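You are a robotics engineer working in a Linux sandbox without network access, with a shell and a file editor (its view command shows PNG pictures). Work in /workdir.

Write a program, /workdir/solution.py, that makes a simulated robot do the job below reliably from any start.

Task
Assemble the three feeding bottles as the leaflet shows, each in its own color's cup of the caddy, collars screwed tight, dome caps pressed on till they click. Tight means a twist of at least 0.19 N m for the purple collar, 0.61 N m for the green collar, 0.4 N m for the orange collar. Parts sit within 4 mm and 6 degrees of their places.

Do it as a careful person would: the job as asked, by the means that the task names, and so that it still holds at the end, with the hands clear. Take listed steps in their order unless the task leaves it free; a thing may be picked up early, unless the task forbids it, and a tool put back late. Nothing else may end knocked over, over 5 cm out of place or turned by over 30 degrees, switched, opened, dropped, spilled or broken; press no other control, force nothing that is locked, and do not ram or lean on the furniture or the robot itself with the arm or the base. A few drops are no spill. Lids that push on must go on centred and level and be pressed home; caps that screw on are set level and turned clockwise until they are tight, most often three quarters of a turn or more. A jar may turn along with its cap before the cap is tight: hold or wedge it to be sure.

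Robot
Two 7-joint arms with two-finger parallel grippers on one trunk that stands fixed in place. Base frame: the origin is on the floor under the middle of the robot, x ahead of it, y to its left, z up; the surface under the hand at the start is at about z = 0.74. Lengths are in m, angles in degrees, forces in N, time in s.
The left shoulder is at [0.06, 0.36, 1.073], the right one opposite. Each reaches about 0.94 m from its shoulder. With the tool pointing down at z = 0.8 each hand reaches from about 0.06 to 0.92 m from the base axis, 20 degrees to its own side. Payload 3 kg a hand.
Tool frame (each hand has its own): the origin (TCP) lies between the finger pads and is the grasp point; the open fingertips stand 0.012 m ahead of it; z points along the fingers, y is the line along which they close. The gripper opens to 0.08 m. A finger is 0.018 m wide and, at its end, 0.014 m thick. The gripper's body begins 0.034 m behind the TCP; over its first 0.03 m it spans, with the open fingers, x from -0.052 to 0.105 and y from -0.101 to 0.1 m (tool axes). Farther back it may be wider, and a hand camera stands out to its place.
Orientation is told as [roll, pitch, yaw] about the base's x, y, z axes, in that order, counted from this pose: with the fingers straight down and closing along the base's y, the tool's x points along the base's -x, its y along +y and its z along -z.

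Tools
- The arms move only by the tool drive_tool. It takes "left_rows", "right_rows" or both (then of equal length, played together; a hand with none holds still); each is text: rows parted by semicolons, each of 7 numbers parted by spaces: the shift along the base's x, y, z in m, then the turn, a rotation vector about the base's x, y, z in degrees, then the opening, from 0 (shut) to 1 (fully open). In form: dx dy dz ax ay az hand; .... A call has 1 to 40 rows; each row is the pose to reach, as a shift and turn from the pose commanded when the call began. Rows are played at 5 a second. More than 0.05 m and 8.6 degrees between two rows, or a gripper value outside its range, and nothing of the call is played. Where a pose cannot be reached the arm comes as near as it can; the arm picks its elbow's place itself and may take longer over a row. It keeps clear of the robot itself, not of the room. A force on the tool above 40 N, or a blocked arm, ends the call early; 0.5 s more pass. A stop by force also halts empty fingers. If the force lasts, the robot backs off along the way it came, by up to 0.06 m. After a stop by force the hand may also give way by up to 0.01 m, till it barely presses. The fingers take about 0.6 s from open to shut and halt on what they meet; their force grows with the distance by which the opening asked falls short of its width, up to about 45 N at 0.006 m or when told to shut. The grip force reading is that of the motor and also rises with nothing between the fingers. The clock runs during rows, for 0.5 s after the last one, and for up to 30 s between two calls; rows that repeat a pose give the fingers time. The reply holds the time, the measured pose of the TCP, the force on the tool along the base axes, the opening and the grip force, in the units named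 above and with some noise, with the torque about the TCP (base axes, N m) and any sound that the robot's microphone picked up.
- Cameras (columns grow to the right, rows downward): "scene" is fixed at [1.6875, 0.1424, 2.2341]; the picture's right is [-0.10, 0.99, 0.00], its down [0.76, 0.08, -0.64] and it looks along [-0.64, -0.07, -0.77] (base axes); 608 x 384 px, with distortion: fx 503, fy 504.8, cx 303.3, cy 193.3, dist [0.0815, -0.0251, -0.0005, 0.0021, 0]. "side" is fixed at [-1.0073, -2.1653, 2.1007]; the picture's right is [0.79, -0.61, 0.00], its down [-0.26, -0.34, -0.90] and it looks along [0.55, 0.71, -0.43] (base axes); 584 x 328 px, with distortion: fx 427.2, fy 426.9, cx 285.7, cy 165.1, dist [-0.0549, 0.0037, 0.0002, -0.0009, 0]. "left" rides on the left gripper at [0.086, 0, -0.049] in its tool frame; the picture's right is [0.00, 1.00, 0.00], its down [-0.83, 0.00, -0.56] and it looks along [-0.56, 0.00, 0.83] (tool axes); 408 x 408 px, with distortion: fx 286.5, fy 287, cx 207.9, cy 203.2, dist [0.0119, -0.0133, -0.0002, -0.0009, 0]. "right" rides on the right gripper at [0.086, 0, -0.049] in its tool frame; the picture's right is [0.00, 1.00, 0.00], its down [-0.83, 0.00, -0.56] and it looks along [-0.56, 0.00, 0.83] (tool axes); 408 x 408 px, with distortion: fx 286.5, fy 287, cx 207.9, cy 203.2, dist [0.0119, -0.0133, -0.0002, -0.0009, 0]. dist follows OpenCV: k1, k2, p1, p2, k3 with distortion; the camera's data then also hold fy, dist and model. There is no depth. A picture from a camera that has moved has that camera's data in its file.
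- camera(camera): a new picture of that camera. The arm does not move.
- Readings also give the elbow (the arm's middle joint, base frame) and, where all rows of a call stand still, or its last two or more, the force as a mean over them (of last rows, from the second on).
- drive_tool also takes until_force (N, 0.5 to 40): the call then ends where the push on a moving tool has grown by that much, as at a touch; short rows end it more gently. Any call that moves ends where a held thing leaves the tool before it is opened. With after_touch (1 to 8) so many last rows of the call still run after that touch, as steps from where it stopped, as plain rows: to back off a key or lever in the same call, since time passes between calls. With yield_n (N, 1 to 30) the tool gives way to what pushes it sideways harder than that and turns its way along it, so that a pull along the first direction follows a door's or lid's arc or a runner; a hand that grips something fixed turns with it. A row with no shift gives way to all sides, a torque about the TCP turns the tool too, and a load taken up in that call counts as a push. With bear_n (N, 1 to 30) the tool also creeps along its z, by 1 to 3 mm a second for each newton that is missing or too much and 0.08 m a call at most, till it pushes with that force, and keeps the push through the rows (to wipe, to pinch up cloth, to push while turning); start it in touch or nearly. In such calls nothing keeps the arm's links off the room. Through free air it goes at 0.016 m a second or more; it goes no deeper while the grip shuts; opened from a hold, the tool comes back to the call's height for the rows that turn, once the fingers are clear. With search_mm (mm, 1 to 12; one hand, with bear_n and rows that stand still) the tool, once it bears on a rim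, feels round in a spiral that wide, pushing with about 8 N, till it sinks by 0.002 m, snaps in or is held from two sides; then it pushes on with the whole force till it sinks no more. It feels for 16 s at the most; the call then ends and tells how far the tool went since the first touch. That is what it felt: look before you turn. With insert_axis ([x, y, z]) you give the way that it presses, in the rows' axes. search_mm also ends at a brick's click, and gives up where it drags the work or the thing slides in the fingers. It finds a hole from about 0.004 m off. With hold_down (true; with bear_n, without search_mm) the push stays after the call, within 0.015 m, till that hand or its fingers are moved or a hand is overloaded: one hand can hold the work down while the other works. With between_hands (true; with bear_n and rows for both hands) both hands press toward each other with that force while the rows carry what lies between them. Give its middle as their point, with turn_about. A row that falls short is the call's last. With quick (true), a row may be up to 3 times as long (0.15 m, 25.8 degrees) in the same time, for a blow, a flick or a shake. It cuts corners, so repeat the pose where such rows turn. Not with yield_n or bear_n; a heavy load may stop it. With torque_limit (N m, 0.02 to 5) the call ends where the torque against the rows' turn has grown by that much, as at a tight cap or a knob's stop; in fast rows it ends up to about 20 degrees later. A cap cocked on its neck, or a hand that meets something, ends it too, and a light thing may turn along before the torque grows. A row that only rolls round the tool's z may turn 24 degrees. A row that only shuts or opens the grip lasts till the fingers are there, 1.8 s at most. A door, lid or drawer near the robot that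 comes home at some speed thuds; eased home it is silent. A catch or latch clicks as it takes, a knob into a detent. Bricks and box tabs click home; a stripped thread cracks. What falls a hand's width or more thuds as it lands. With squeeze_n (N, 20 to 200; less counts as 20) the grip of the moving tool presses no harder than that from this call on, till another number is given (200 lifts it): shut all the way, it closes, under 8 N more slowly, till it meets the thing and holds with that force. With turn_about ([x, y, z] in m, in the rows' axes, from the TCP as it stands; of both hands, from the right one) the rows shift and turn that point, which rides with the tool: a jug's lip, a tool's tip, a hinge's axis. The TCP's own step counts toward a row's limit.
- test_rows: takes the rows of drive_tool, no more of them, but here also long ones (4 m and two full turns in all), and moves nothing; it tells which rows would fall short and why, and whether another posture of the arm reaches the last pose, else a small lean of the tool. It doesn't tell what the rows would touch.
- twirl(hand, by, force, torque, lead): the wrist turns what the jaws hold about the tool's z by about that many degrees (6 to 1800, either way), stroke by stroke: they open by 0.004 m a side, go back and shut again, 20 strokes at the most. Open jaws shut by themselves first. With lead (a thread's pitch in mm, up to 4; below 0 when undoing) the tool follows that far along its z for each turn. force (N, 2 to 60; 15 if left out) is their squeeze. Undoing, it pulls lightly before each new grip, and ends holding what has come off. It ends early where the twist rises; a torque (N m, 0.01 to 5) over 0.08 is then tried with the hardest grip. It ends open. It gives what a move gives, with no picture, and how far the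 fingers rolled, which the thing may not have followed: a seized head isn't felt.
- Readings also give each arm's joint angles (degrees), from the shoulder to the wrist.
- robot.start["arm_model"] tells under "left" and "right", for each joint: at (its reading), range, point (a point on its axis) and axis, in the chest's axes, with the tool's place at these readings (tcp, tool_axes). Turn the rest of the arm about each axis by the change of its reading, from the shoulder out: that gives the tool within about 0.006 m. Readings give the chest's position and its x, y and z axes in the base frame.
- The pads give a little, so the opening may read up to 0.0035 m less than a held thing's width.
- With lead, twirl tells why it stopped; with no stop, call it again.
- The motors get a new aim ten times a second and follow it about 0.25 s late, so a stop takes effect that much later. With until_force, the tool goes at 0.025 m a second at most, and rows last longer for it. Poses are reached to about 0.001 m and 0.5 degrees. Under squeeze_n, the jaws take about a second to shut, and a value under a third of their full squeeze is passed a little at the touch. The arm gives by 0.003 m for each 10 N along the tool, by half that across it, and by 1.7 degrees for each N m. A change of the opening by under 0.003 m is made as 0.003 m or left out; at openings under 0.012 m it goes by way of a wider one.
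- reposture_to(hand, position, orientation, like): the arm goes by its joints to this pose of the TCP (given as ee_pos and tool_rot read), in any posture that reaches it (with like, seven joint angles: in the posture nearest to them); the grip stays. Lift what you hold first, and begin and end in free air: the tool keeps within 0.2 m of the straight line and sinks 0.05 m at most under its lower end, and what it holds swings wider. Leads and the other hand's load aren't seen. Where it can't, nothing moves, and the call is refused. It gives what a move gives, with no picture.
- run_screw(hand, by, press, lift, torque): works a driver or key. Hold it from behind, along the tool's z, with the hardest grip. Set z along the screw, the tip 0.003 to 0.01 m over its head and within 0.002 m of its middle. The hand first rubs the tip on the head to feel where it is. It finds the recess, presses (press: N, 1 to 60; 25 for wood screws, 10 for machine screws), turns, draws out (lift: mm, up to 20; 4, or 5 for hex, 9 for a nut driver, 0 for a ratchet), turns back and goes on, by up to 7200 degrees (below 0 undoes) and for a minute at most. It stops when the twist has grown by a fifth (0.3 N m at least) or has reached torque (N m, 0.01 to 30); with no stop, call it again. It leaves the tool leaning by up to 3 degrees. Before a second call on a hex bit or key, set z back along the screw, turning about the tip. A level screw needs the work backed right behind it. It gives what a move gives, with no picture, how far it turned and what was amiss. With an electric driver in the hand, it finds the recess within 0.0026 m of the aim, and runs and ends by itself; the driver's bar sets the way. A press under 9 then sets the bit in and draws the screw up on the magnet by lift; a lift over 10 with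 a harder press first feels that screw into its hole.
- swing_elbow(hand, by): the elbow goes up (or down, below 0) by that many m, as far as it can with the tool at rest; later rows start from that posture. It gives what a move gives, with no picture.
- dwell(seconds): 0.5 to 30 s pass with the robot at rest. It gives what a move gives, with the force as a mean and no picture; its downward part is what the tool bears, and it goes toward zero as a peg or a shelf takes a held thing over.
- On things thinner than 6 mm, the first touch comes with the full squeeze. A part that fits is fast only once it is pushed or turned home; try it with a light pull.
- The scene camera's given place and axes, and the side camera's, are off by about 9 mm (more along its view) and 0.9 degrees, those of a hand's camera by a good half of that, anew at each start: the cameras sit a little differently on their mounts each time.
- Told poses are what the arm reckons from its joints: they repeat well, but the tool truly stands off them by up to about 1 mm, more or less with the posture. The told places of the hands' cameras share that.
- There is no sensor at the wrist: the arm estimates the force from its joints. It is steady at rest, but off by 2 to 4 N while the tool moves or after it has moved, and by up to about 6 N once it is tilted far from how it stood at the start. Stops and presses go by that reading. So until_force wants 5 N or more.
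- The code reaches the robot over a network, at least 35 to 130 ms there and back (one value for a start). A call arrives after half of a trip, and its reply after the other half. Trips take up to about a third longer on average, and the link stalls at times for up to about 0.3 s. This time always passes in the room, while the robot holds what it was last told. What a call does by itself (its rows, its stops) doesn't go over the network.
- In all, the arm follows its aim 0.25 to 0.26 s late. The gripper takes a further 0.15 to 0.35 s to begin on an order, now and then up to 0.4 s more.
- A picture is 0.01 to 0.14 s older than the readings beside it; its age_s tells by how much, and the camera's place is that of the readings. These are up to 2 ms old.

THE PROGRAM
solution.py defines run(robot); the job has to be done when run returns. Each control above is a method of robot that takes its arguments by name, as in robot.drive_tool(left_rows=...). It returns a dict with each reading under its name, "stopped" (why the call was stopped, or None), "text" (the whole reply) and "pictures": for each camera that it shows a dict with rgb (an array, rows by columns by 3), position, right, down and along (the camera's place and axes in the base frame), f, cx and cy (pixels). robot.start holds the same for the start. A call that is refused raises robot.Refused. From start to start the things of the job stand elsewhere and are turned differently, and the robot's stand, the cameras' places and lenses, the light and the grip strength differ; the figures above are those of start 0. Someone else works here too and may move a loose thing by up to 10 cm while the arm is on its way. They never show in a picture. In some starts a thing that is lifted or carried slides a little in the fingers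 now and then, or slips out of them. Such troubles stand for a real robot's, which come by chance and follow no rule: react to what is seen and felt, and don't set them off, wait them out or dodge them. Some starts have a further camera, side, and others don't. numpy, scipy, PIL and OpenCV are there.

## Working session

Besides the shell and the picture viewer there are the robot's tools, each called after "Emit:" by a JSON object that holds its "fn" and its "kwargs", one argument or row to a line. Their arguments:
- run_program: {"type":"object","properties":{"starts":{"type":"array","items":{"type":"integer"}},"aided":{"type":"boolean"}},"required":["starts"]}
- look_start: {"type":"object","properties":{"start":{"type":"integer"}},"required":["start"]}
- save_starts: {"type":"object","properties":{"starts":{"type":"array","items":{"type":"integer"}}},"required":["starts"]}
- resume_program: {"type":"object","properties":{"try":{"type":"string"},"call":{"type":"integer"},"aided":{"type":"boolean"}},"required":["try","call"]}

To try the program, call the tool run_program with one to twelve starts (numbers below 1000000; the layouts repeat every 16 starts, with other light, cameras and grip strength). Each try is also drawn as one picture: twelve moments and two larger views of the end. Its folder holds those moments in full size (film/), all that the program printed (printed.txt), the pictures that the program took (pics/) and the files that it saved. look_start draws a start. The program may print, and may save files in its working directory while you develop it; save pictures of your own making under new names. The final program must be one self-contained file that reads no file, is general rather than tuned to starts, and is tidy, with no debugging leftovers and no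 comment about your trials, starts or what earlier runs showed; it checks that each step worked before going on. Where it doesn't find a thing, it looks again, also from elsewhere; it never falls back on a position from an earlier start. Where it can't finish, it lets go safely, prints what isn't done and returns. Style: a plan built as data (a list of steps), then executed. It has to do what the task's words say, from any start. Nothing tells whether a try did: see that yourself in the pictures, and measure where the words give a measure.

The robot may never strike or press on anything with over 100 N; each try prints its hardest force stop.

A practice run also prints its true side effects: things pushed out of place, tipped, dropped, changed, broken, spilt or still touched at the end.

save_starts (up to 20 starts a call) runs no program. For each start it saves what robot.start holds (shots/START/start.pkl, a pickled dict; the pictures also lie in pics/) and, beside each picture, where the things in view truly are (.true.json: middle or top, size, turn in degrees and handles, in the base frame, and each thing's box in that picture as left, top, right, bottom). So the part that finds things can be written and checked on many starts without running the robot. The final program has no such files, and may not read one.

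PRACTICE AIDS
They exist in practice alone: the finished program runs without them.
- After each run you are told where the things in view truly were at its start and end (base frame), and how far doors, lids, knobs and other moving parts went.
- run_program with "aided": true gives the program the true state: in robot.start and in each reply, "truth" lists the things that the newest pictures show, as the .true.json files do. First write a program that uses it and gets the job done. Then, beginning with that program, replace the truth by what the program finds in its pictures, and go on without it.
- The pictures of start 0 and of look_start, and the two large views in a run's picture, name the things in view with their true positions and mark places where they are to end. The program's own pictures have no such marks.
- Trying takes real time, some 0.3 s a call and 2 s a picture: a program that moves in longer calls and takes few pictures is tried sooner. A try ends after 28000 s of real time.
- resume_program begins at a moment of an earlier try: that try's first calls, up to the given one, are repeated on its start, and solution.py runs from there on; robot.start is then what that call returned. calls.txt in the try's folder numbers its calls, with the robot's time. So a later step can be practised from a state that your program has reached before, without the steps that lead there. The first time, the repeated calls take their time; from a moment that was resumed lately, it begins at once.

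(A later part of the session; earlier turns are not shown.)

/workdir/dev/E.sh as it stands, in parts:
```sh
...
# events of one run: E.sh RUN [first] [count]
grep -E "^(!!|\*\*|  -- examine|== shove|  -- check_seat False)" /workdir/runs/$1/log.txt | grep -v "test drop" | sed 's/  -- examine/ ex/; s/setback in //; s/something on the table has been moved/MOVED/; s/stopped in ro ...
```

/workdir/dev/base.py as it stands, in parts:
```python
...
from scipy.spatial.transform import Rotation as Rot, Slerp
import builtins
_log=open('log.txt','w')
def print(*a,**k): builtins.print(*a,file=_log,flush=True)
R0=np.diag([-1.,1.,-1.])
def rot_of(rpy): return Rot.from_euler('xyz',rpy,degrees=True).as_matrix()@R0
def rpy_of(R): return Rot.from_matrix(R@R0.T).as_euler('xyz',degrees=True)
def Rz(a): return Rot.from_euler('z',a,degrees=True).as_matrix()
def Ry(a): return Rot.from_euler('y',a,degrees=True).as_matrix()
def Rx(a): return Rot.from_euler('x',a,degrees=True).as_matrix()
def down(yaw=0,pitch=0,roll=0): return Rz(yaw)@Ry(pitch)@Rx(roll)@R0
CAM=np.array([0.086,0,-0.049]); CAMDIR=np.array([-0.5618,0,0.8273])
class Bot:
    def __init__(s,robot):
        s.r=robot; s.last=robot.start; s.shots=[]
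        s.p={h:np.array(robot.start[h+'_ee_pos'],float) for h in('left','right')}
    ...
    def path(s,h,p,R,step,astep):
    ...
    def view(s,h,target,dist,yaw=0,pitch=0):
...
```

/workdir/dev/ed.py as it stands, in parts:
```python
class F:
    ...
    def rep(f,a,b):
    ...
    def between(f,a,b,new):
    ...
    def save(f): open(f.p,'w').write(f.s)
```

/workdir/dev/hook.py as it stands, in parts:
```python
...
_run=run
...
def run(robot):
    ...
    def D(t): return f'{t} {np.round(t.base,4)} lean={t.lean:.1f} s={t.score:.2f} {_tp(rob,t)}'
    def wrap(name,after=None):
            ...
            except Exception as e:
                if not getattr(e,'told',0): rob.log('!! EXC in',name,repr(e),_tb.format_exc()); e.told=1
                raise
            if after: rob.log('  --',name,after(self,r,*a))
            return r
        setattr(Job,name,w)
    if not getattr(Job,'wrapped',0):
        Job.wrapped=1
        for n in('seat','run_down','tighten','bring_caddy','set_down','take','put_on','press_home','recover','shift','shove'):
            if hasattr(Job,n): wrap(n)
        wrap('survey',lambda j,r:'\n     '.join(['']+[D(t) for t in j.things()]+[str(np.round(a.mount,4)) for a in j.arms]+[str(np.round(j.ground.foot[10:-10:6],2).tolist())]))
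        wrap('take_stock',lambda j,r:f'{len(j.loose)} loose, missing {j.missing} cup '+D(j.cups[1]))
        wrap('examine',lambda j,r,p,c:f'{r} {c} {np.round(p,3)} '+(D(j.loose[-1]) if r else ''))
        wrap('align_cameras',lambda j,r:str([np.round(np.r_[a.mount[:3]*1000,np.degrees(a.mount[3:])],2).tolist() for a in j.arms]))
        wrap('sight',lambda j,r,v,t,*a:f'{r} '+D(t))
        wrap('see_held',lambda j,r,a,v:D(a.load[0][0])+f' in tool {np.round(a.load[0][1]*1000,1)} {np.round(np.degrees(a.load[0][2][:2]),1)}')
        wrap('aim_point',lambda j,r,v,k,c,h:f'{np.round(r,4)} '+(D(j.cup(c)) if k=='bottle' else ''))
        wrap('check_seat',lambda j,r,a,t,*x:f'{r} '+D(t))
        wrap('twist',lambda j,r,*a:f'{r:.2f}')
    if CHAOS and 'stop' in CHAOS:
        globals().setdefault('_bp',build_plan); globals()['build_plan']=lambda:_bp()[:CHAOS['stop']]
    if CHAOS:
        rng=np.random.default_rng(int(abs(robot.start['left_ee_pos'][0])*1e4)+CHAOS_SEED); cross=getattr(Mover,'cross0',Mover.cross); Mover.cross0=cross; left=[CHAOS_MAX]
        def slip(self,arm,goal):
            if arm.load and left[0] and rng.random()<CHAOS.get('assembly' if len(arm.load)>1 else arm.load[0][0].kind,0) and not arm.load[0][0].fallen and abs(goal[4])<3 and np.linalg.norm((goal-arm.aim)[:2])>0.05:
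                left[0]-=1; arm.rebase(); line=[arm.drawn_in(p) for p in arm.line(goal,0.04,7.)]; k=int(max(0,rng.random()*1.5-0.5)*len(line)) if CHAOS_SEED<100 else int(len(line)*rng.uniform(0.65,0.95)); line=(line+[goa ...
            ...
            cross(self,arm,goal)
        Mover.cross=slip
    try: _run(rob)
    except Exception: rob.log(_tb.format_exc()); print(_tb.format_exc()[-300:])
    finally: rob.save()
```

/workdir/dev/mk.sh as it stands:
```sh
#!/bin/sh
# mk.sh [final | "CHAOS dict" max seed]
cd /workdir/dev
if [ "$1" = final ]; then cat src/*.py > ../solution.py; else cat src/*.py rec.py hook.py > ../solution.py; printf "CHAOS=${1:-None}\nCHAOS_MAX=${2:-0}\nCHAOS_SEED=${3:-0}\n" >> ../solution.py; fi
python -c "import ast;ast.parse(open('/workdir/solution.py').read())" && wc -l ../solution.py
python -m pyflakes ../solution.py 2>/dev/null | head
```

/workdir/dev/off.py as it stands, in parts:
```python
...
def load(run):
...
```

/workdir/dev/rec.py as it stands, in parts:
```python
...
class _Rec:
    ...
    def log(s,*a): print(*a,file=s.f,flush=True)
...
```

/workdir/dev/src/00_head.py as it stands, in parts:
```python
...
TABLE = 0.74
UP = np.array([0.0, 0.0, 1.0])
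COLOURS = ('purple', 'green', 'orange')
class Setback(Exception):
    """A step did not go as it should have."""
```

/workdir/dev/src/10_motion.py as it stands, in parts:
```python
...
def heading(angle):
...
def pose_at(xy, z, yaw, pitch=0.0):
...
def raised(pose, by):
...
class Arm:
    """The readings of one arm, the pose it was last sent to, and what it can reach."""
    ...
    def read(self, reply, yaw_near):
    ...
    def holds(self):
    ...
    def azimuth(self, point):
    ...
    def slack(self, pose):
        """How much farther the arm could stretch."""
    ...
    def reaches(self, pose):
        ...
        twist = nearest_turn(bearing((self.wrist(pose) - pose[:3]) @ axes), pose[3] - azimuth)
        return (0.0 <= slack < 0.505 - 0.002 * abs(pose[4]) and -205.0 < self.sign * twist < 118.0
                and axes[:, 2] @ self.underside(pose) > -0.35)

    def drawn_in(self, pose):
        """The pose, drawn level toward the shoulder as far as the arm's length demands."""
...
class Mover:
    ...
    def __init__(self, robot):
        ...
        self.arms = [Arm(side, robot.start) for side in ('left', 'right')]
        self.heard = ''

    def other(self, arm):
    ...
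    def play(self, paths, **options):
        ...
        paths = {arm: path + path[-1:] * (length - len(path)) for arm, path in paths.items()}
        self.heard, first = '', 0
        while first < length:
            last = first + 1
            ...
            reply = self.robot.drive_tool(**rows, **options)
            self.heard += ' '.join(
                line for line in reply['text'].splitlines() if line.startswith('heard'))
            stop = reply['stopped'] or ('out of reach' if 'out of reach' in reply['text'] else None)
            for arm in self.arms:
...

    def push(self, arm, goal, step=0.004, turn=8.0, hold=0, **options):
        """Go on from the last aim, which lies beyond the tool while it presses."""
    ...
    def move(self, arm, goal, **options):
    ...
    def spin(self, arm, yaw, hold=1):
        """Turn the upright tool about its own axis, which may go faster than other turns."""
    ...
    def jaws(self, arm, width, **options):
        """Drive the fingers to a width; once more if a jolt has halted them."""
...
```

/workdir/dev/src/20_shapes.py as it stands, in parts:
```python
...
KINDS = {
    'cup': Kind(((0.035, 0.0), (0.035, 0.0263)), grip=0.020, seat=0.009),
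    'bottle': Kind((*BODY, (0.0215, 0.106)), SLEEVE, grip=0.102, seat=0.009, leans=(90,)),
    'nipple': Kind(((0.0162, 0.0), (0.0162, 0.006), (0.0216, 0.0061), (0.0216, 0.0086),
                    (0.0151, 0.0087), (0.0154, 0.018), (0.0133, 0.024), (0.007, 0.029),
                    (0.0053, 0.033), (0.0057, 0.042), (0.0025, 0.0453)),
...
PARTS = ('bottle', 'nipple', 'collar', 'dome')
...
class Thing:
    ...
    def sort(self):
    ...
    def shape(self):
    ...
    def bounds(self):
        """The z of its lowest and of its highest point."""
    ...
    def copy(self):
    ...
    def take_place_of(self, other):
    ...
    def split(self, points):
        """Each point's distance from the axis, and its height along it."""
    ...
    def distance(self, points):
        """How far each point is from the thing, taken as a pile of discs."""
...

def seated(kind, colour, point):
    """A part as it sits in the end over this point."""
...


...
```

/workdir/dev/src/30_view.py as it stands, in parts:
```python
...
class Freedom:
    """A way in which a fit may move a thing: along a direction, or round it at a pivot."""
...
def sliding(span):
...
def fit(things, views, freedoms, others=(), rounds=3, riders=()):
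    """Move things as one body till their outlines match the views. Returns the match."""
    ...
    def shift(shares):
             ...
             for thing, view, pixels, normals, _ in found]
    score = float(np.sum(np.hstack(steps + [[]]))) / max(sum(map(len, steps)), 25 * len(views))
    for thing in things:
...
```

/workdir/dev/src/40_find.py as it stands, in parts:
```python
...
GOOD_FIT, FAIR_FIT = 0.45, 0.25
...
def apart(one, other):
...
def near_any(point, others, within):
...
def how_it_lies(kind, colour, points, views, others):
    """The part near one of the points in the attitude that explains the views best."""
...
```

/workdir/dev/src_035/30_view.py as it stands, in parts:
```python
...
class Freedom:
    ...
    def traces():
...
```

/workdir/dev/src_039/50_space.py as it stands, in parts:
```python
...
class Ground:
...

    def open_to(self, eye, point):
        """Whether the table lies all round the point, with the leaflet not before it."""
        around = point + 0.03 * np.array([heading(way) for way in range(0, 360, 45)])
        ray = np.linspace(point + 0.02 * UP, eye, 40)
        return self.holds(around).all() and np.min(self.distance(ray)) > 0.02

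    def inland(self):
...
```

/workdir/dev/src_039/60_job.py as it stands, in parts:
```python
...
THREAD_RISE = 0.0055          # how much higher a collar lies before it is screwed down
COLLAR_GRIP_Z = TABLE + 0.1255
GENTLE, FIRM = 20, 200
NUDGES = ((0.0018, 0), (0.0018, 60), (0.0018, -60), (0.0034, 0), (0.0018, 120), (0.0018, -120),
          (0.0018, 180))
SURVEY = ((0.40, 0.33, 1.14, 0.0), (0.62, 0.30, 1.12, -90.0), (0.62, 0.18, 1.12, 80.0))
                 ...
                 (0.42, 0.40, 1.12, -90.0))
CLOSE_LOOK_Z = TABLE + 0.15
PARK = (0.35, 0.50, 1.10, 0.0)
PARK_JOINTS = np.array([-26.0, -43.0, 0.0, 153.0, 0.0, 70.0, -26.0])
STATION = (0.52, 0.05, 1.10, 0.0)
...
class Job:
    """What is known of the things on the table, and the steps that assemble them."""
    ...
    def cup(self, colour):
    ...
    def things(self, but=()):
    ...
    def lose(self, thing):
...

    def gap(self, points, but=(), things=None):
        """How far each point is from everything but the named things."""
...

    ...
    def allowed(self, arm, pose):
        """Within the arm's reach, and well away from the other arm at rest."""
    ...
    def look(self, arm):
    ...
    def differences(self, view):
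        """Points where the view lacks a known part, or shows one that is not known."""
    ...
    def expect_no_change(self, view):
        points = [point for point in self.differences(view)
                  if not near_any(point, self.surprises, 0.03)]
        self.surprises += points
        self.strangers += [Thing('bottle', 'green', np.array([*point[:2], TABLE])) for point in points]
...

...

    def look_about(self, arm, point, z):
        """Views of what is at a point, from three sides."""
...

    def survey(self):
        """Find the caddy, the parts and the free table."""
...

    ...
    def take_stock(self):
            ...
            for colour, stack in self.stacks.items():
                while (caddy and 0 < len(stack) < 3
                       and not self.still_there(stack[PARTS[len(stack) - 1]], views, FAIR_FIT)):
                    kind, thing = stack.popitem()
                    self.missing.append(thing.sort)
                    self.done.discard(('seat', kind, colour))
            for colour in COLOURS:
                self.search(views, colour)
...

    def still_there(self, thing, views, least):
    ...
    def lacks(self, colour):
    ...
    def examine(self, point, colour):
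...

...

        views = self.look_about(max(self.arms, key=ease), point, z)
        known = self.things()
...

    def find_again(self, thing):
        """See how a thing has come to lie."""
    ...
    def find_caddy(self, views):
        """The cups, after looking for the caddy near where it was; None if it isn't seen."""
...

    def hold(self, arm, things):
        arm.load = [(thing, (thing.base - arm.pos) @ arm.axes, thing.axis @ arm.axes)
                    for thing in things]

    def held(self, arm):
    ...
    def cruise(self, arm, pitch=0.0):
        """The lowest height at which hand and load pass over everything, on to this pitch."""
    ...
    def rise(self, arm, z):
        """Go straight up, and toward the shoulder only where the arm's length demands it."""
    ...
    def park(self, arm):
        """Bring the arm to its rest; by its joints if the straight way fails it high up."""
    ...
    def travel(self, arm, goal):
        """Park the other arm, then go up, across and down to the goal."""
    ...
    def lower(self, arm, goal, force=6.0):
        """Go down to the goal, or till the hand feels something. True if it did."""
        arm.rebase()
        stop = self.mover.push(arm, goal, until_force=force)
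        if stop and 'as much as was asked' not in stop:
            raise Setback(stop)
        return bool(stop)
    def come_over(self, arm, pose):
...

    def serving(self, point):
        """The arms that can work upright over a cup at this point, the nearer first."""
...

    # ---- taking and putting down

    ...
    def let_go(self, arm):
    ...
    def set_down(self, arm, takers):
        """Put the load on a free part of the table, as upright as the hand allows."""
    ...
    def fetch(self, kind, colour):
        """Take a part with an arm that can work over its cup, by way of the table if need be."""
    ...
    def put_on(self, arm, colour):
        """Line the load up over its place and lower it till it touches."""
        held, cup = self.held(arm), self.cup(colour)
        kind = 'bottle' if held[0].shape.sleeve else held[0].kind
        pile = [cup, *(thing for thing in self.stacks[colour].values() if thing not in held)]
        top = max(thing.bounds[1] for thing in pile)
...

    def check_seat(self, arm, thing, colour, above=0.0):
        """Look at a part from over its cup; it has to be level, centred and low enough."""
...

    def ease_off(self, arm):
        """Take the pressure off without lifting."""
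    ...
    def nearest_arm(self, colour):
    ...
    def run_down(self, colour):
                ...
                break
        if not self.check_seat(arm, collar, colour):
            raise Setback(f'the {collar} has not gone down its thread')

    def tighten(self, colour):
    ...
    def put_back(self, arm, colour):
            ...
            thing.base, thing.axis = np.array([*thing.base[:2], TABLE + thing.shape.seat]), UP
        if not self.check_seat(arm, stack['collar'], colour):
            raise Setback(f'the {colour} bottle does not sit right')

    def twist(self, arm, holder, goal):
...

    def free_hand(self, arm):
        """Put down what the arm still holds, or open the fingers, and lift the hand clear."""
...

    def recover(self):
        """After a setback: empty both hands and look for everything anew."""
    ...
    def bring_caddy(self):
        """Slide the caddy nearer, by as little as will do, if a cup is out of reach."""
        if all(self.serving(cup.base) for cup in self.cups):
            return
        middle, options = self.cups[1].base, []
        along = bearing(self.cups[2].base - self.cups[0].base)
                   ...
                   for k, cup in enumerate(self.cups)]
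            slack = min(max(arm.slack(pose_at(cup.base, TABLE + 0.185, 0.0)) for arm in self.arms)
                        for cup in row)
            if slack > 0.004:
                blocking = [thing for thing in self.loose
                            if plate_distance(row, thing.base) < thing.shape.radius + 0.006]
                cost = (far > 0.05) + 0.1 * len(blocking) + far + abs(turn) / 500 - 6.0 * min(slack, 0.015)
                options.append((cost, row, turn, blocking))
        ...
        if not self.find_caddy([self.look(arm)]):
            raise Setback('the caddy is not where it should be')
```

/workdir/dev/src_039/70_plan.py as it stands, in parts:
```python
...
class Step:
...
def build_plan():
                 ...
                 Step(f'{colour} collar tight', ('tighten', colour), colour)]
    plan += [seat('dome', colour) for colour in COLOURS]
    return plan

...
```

```bash
cd /workdir/dev; cat > /tmp/e.py <<'EOF'
import sys; sys.path.insert(0,'/workdir/dev')
from ed import F
f=F('src/10_motion.py')
f.rep("        self.heard = ''\n","        self.clicks = 0\n")
f.rep("        self.heard, first = '', 0\n","        first = 0\n")
f.rep("""            self.heard += ' '.join(
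                line for line in reply['text'].splitlines() if line.startswith('heard'))
""","""            self.clicks += sum(line.startswith('heard') and ('snap' in line or 'click' in line)
                               for line in reply['text'].splitlines())
""")
f.save()

f=F('src/30_view.py')
f.rep("25 * len(views))","25 * len(views[:3]))")
f.save()

f=F('src/20_shapes.py')
f.rep("""def seated(kind""",'''def layer(kind):
    """How many parts stand in the cup before one of this kind goes on."""
    return 0 if KINDS[kind].sleeve else PARTS.index(kind)


def seated(kind''')
f.save()

f=F('src/50_space.py')
f.rep('''    def open_to(self, eye, point):
        """Whether the table lies all round the point, with the leaflet not before it."""
        around = point + 0.03 * np.array([heading(way) for way in range(0, 360, 45)])
        ray = np.linspace(point + 0.02 * UP, eye, 40)
        return self.holds(around).all() and np.min(self.distance(ray)) > 0.02
''','''    def around(self, point):
        """Whether there is table beside the point, on each of eight sides."""
        return self.holds(point + 0.03 * np.array([heading(way) for way in range(0, 360, 45)]))

    def open_to(self, eye, point):
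        """Whether the table lies all round the point, with the leaflet not before it."""
        ray = np.linspace(point + 0.02 * UP, eye, 40)
        return self.around(point).all() and np.min(self.distance(ray)) > 0.02
''')
f.save()

f=F('src/60_job.py')
f.rep("""    def gap(self, points""",'''    def stack(self, thing, colour):
        """Count a loose thing as put on."""
        self.loose.remove(thing)
        if thing.kind == 'assembly':
            self.stacks[colour].update((part, seated(part, colour, thing.base)) for part in PARTS[:3])
        else:
            self.stacks[colour][thing.kind] = thing

    def unstack(self, colour):
        """Count the top part as loose again; a collar that is screwed down takes all with it."""
        stack = self.stacks[colour]
        if ('run_down', colour) in self.done:
            thing = Thing('assembly', colour, stack['bottle'].base, stack['bottle'].axis)
            self.done.discard(('tighten', colour))
            stack.clear()
        else:
            _, thing = stack.popitem()
            self.done.discard(('seat', thing.kind, colour))
        self.loose.append(thing)
        return thing

    def gap(self, points''')
f.rep("""        points = [point for point in self.differences(view)
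                  if not near_any(point, self.surprises, 0.03)]
""","""        \"\"\"Stop if the table near the hand is not as it is known.\"\"\"
        points = [point for point in self.differences(view)
                  if near_any(point, view.tool[:1], 0.22) and not near_any(point, self.surprises, 0.03)]
""")
f.between("    def look_about(self","    def survey(self",'''    def look_about(self, arm, point, z, back=0.0):
        """Views of what is at a point from three sides, with the hand so far back if it can."""
        views = []
        for yaw in arm.azimuth(point) + arm.sign * np.array([-25.0, -130.0, 80.0]):
            pose = arm.drawn_in(pose_at(point - back * heading(yaw), z, yaw))
            if not self.allowed(arm, pose):
                pose = arm.drawn_in(pose_at(point, z, yaw))
            while self.ground.distance(pose[:3]) < 0.115:
                pose[0] -= 0.01
            if not views:
                self.travel(arm, pose)
            self.mover.spin(arm, yaw)
            self.mover.move(arm, pose, hold=1)
            views.append(self.look(arm))
        return views

''')
f.rep("""                while (caddy and 0 < len(stack) < 3
                       and not self.still_there(stack[PARTS[len(stack) - 1]], views, FAIR_FIT)):
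                    kind, thing = stack.popitem()
                    self.missing.append(thing.sort)
                    self.done.discard(('seat', kind, colour))
""","""                while (caddy and 0 < len(stack) < len(PARTS)
                       and not self.still_there(stack[PARTS[len(stack) - 1]], views, FAIR_FIT)):
                    self.lose(self.unstack(colour))
            if not all(self.serving(cup.base) for cup in self.cups):
                self.done.discard(('bring_caddy',))
""")
f.between("        views = self.look_about(max(self.arms, key=ease)","    def find_again",'''        views = self.look_about(max(self.arms, key=ease), point, z, ASIDE)
        known = self.things()
        points = [trace for trace in traces(views, colour, known, self.ground)
                  if np.linalg.norm(trace - point) < 0.12][:2] + [point]
        found = [seated(kind, colour, cup.base) for cup in self.cups for kind in self.lacks(colour)
                 if layer(kind) == len(self.stacks[cup.colour]) and near_any(point, [cup.middle], 0.08)]
        points += [thing.middle for thing in found]
        for thing in found:
            fit([thing], views, sliding(0.005) + [Freedom(UP, 0.008)], known)
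            thing.score *= 1.15
        for starts in (points[:1], points[1:]):
            if starts and not any(thing.score > 0.7 for thing in found):
                found += [how_it_lies(kind, colour, starts, views, known) for kind in self.lacks(colour)]
        best = max(found, key=lambda thing: thing.score)
        if best.score < GOOD_FIT or not self.ground.around(best.middle).any():
            return False
        self.missing.remove(best.sort)
        self.loose.append(best)
        return True

''')
f.rep("CLOSE_LOOK_Z = TABLE + 0.15\n","CLOSE_LOOK_Z = TABLE + 0.15\nASIDE = 0.05                  # how far the hand stands back for a slanting view\n")
f.rep("""    def hold(self, arm, things):
""","""    def hold(self, arm, things):
        if not arm.load:
            arm.origin = arm.pose
""")
f.rep("""        stop = self.mover.push(arm, goal, until_force=force)
        if stop and 'as much as was asked' not in stop:
""","""        stop = self.mover.push(arm, goal, until_force=force)
        if stop and 'force on the tool' not in stop:
""")
f.between("    def serving(self","    # ---- taking",'''    def serving(self, point, spare=0.0):
        """The arms that can work upright over a cup at this point, the nearer first."""
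        poses = [pose_at(point, TABLE + z, 0.0) for z in (0.105, 0.16)]
        arms = [arm for arm in self.arms
                if all(self.allowed(arm, pose) and arm.slack(pose) >= spare for pose in poses)]
        return sorted(arms, key=lambda arm: -arm.slack(poses[0]))

''')
f.rep("""        kind = 'bottle' if held[0].shape.sleeve else held[0].kind
""","""        kind = PARTS[layer(held[0].kind)]
""")
f.between("    def check_seat(self","    def ease_off",'''    def sits(self, thing, colour, views, above):
        """Whether the views show a part level, centred and low enough over its cup."""
        seat, others = TABLE + thing.shape.seat + above, self.things([thing])
        level = Thing(*thing.sort, np.array([*thing.base[:2], seat]))
        fit([level], views, sliding(0.005), others)
        free = level.copy()
        if not thing.shape.sleeve:
            fit([free], views, sliding(0.006) + [Freedom(UP, 0.009)], others)
        right = (level.score > max(FAIR_FIT, free.score - 0.2) and abs(free.base[2] - seat) < 0.003
                 and apart(level, self.cup(colour)) < 0.007)
        if right:
            thing.take_place_of(level)
        return right

    def inspect(self, thing, colour, above):
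        """Whether a part sits right, as views from three sides show it."""
        arm = self.nearest_arm(colour)
        views = self.look_about(arm, self.cup(colour).base, self.cruise(arm), ASIDE)
        self.find_caddy(views)
        return self.sits(thing, colour, views, above)

    def check_seat(self, arm, thing, colour, above=0.0):
        """Look at a part that the hand has let go, and more closely if that leaves a doubt."""
        self.rise(arm, thing.bounds[1] + (0.06 if thing.shape.sleeve else 0.035))
        if not (self.sits(thing, colour, [self.look(arm)], above) or self.inspect(thing, colour, above)):
            raise Setback(f'the {thing} does not sit right')

    def clear_cup(self, kind, colour, above=0.0):
        """Move away what has fallen onto the caddy. Returns the part due if it sits right."""
        due, there = seated(kind, colour, self.cup(colour).base), None
        column = self.cup(colour).base + np.outer(np.linspace(0.03, 0.16, 14), UP)
        for thing in list(self.loose):
            if thing.sort == due.sort and not thing.fallen and apart(thing, due) < 0.01:
                there = thing
            elif thing.bounds[0] > TABLE + 0.007 or np.min(thing.distance(column)) < 0.035:
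                self.shift(thing, self.arms)
        return there if there and self.inspect(there, colour, above) else None

    def seat(self, kind, colour):
        """Put a part in its place over a cup, unless it is there already."""
        above = THREAD_RISE if kind == 'collar' else 0.0
        thing = self.clear_cup(kind, colour, above)
        if thing is None:
            arm, thing = self.fetch(kind, colour)
            self.put_on(arm, colour)
            self.let_go(arm)
            self.check_seat(arm, thing, colour, above)
        self.stack(thing, colour)

    def cap(self, colour):
        """Put the dome on, unless it lies there already, and press it till it clicks."""
        if 'dome' not in self.stacks[colour]:
            there, clicks = self.clear_cup('dome', colour), self.mover.clicks
            arm, dome = self.fetch('dome', colour)
            if not there:
                self.put_on(arm, colour)
            self.mover.jaws(arm, 0.0, squeeze_n=FIRM)
            if self.mover.clicks == clicks:
                self.press(arm, 38.0 if there else 30.0)
            self.ease_off(arm)
            self.let_go(arm)
            if self.mover.clicks == clicks:
                raise Setback(f'the {dome} has not clicked')
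            self.stack(dome, colour)
        self.check_seat(self.nearest_arm(colour), self.stacks[colour]['dome'], colour)

    def press(self, arm, force):
        """Press down step by step till the force is there, or till something clicks."""
        start, idle, clicks = arm.pos[2], arm.force[2], self.mover.clicks
        for _ in range(18):
            stop = self.mover.push(arm, raised(arm.aim, -0.0025), hold=1)
            if (stop or self.mover.clicks > clicks or arm.force[2] - idle > force
                    or arm.pos[2] < start - 0.014):
                break

''')
f.rep("""        if not self.check_seat(arm, collar, colour):
            raise Setback(f'the {collar} has not gone down its thread')
""","""        self.check_seat(arm, collar, colour)
""")
f.rep("""        if not self.check_seat(arm, stack['collar'], colour):
            raise Setback(f'the {colour} bottle does not sit right')
""","""        self.check_seat(arm, stack['collar'], colour)
""")
f.between("    def free_hand(self","    def recover",'''    def still_holds(self, arm):
        for _ in range(2 if arm.load else 0):
            self.mover.jaws(arm, 0.0)
        return arm.holds()

    def free_hand(self, arm):
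        """Put down what the arm still holds, if need be where it was taken, and park the arm."""
        if len(arm.load) > 1:
            self.hold(arm, [self.unstack(self.held(arm)[0].colour)])
        held = self.held(arm)
        for _ in range(2):
            if self.still_holds(arm):
                with contextlib.suppress(Setback):
                    self.set_down(arm, self.arms)
        if self.still_holds(arm):
            self.come_over(arm, arm.origin)
            self.lower(arm, arm.origin)
        if arm.load or arm.opening == 0.0:
            self.let_go(arm)
        for thing in held:
            self.lose(thing)
        arm.opening = max(arm.opening, 0.6)
        self.park(arm)

''')
f.rep("""        if all(self.serving(cup.base) for cup in self.cups):
            return
""","""        if all(self.serving(cup.base, SPARE_REACH) for cup in self.cups):
            return
""")
f.rep("TABLE + 0.185, 0.0)) for arm in self.arms)","TABLE + 0.16, 0.0)) for arm in self.arms)")
f.rep("if slack > 0.004:","if slack > SPARE_REACH + 0.005:")
f.rep("6.0 * min(slack, 0.015)","6.0 * min(slack, 0.02)")
f.rep("""            raise Setback('the caddy is not where it should be')
""","""            raise Setback('the caddy is not where it should be')
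        if not all(self.serving(cup.base, SPARE_REACH) for cup in self.cups):
            raise Setback('the caddy has not come near enough')
""")
f.rep("GENTLE, FIRM = 20, 200\n","GENTLE, FIRM = 20, 200\nSPARE_REACH = 0.004\n")
f.save()

f=F('src/70_plan.py')
f.rep("    plan += [seat('dome', colour) for colour in COLOURS]\n","    plan += [Step(f'{colour} dome clicked on', ('cap', colour), colour) for colour in COLOURS]\n")
f.save()

f=F('hook.py')
f.rep("'press_home',","'cap','press',")
f.rep("""        wrap('check_seat',lambda j,r,a,t,*x:f'{r} '+D(t))
""","""        wrap('sits',lambda j,r,t,c,v,*x:f'{r} {len(v)}v '+D(t))
""")
f.rep("    try: _run(rob)\n","""    import builtins
    def _p(*a):
        rob.log('PRINT',*a)
        if str(a[0]).startswith(('Done','Not done')): builtins.print(str(a[0])[:150],f'({rob.setbacks} setbacks)')
        else: rob.setbacks+=1
    globals()['print']=_p; rob.setbacks=0
    dif=getattr(Job,'dif0',Job.differences); Job.dif0=dif
    def _d(self,view):
        P=list(dif(self,view))
        if P: rob.log('  -- differences',np.round(P,3).tolist(),'tool',np.round(view.tool[0],2))
        return P
    Job.differences=_d
    try: _run(rob)
""")
f.rep("print(_tb.format_exc()[-300:])","builtins.print(_tb.format_exc()[-300:])")
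f.save()
EOF
python /tmp/e.py; sed -i 's/check_seat False/sits False/' E.sh; grep -n "heard" src/*.py; ./mk.sh
```

```text
src/10_motion.py:147:            self.clicks += sum(line.startswith('heard') and ('snap' in line or 'click' in line)
2215 ../solution.py
```

```bash
cd /workdir/dev; cat > /tmp/s.py <<'EOF'
import sys,os; sys.path.insert(0,'/workdir/dev'); os.chdir('/workdir/dev')
from off import *
import re
st=pickle.load(open('/workdir/shots/2/start.pkl','rb')); A={s[0].upper():Arm(s,st) for s in('left','right')}
out=[]
for f in sorted(glob.glob('/workdir/runs/0[0-9]*/log.txt')):
    L=open(f).read().split('\n')
    for i,l in enumerate(L):
        g=re.match(r'#\d+ \[\d+\] ([LR]) \d+r p=\[([^]]*)\] r=\[([^]]*)\].*q=\[([^]]*)\]',l)
        if g:
            p=np.array(g.group(2).split(','),float); r=np.array(g.group(3).split(','),float); q=g.group(4).split(',')
            if abs(r[0])+abs(r[1])<2:
                s=A[g.group(1)].slack(np.r_[p,r[2],0])
                if s<0.004: out.append((round(s*1000,1),int(q[3]),round(p[2],2),'STRETCH' if 'stretched' in L[i+1] else 'oor' if 'out of reach' in L[i+1] else '',f[14:25]))
out.sort(); print(len(out)); print(*out[:25],sep='\n'); print([o for o in out if o[3]][:12])
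EOF
python /tmp/s.py
```

```text
268
(np.float64(-3.5), 41, np.float64(0.97), '', '039_start3/')
(np.float64(-3.4), 41, np.float64(0.96), '', '039_start3/')
(np.float64(-3.3), 40, np.float64(0.95), '', '039_start3/')
(np.float64(-3.1), 41, np.float64(0.96), '', '039_start3/')
(np.float64(-3.0), 40, np.float64(0.98), '', '035_start4/')
(np.float64(-2.8), 39, np.float64(0.97), '', '039_start12')
(np.float64(-2.8), 40, np.float64(0.95), '', '039_start2/')
(np.float64(-2.8), 40, np.float64(1.01), '', '039_start12')
(np.float64(-2.7), 40, np.float64(0.95), '', '039_start3/')
(np.float64(-2.7), 40, np.float64(0.96), '', '039_start3/')
(np.float64(-2.6), 40, np.float64(0.97), '', '039_start12')
(np.float64(-2.6), 42, np.float64(1.03), '', '034_start9/')
(np.float64(-2.4), 40, np.float64(0.96), '', '039_start12')
(np.float64(-2.4), 40, np.float64(0.97), '', '039_start12')
(np.float64(-2.4), 41, np.float64(0.95), '', '039_start3/')
(np.float64(-2.4), 41, np.float64(0.96), '', '039_start12')
(np.float64(-2.3), 39, np.float64(1.03), '', '029_start8/')
(np.float64(-2.3), 41, np.float64(0.95), '', '039_start3/')
(np.float64(-2.1), 39, np.float64(0.97), '', '035_start4/')
(np.float64(-2.1), 39, np.float64(0.97), '', '035_start4/')
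(np.float64(-2.1), 39, np.float64(0.97), '', '035_start4/')
(np.float64(-2.1), 39, np.float64(0.97), '', '035_start4/')
(np.float64(-2.1), 40, np.float64(0.95), '', '029_start2/')
(np.float64(-2.1), 40, np.float64(0.97), '', '039_start12')
(np.float64(-2.1), 41, np.float64(0.96), '', '039_start12')
[]
```

```bash
cd /workdir/dev; cat > /tmp/e.py <<'EOF'
import sys; sys.path.insert(0,'/workdir/dev')
from ed import F
f=F('src/10_motion.py')
f.rep("return (0.0 <= slack <","return (-0.002 <= slack <")
f.save()
f=F('src/60_job.py')
f.rep("def serving(self, point, spare=0.0):","def serving(self, point, spare=-math.inf):")
f.save()
EOF
python /tmp/e.py; ./mk.sh; (python plan.py "range(16)" | tail -32 | paste - - | sed -E 's/ +/ /g' | cut -c1-170 | grep -E "!!|ROOM|@" ) ; python t3.py | awk '{print}' | sed -E 's/ +/ /g' | cut -c1-110 | awk '{n++; if ($0 ~ /NOT/ || $0 !~ /s=0.[6-9]|s=1/) print} END {print n}'
```

```text
2215 ../solution.py
 R:purple collar@-12 ->[ 0.82 -0.36] R:purple collar 4s	1 12 ['l', 'lr', 'rl']
3 12 ['rl', 'r', 'r']	 L:orange bottle@-12 ->[0.66 0.08] R:orange bottle 4s
8 12 ['r', 'rl', 'rl']	 L:nipple@-12 ->[0.82 0.32] L:nipple L:purple dome ->[0.56 0.22] R:purple dome 4s
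9 12 ['l', 'rl', 'r']	 R:purple collar ->[ 0.5 -0.24] L:purple collar R:orange collar@-22 ->[ 0.82 -0.38] R:orange collar 4s
10 12 ['l', 'rl', 'r']	 L:orange bottle ->[0.58 0.2 ] R:orange bottle R:green dome@-12 ->[ 0.8 -0.36] R:green dome 4s
11 12 ['rl', 'rl', 'r']	 R:green dome@-12 ->[ 0.82 -0.44] R:green dome 4s
13 12 ['rl', 'rl', 'r']	 ROOM R:nipple ->[0.54 0.08] L:orange bottle ->[0.62 0.16] R:orange bottle 5s
14 12 ['lr', 'lr', 'lr']	 L:green collar@46 ->[0.7 0.34] L:green collar 3s
15 12 ['lr', 'rl', 'rl']	 L:purple bottle@-12 ->[0.82 0.34] L:purple bottle 5s
27
```

```bash
cd /workdir/dev; ./mk.sh "dict(bottle=0.15,nipple=0.2,collar=0.45,dome=0.45,assembly=0.25)" 3 102
```

```text
2215 ../solution.py
```

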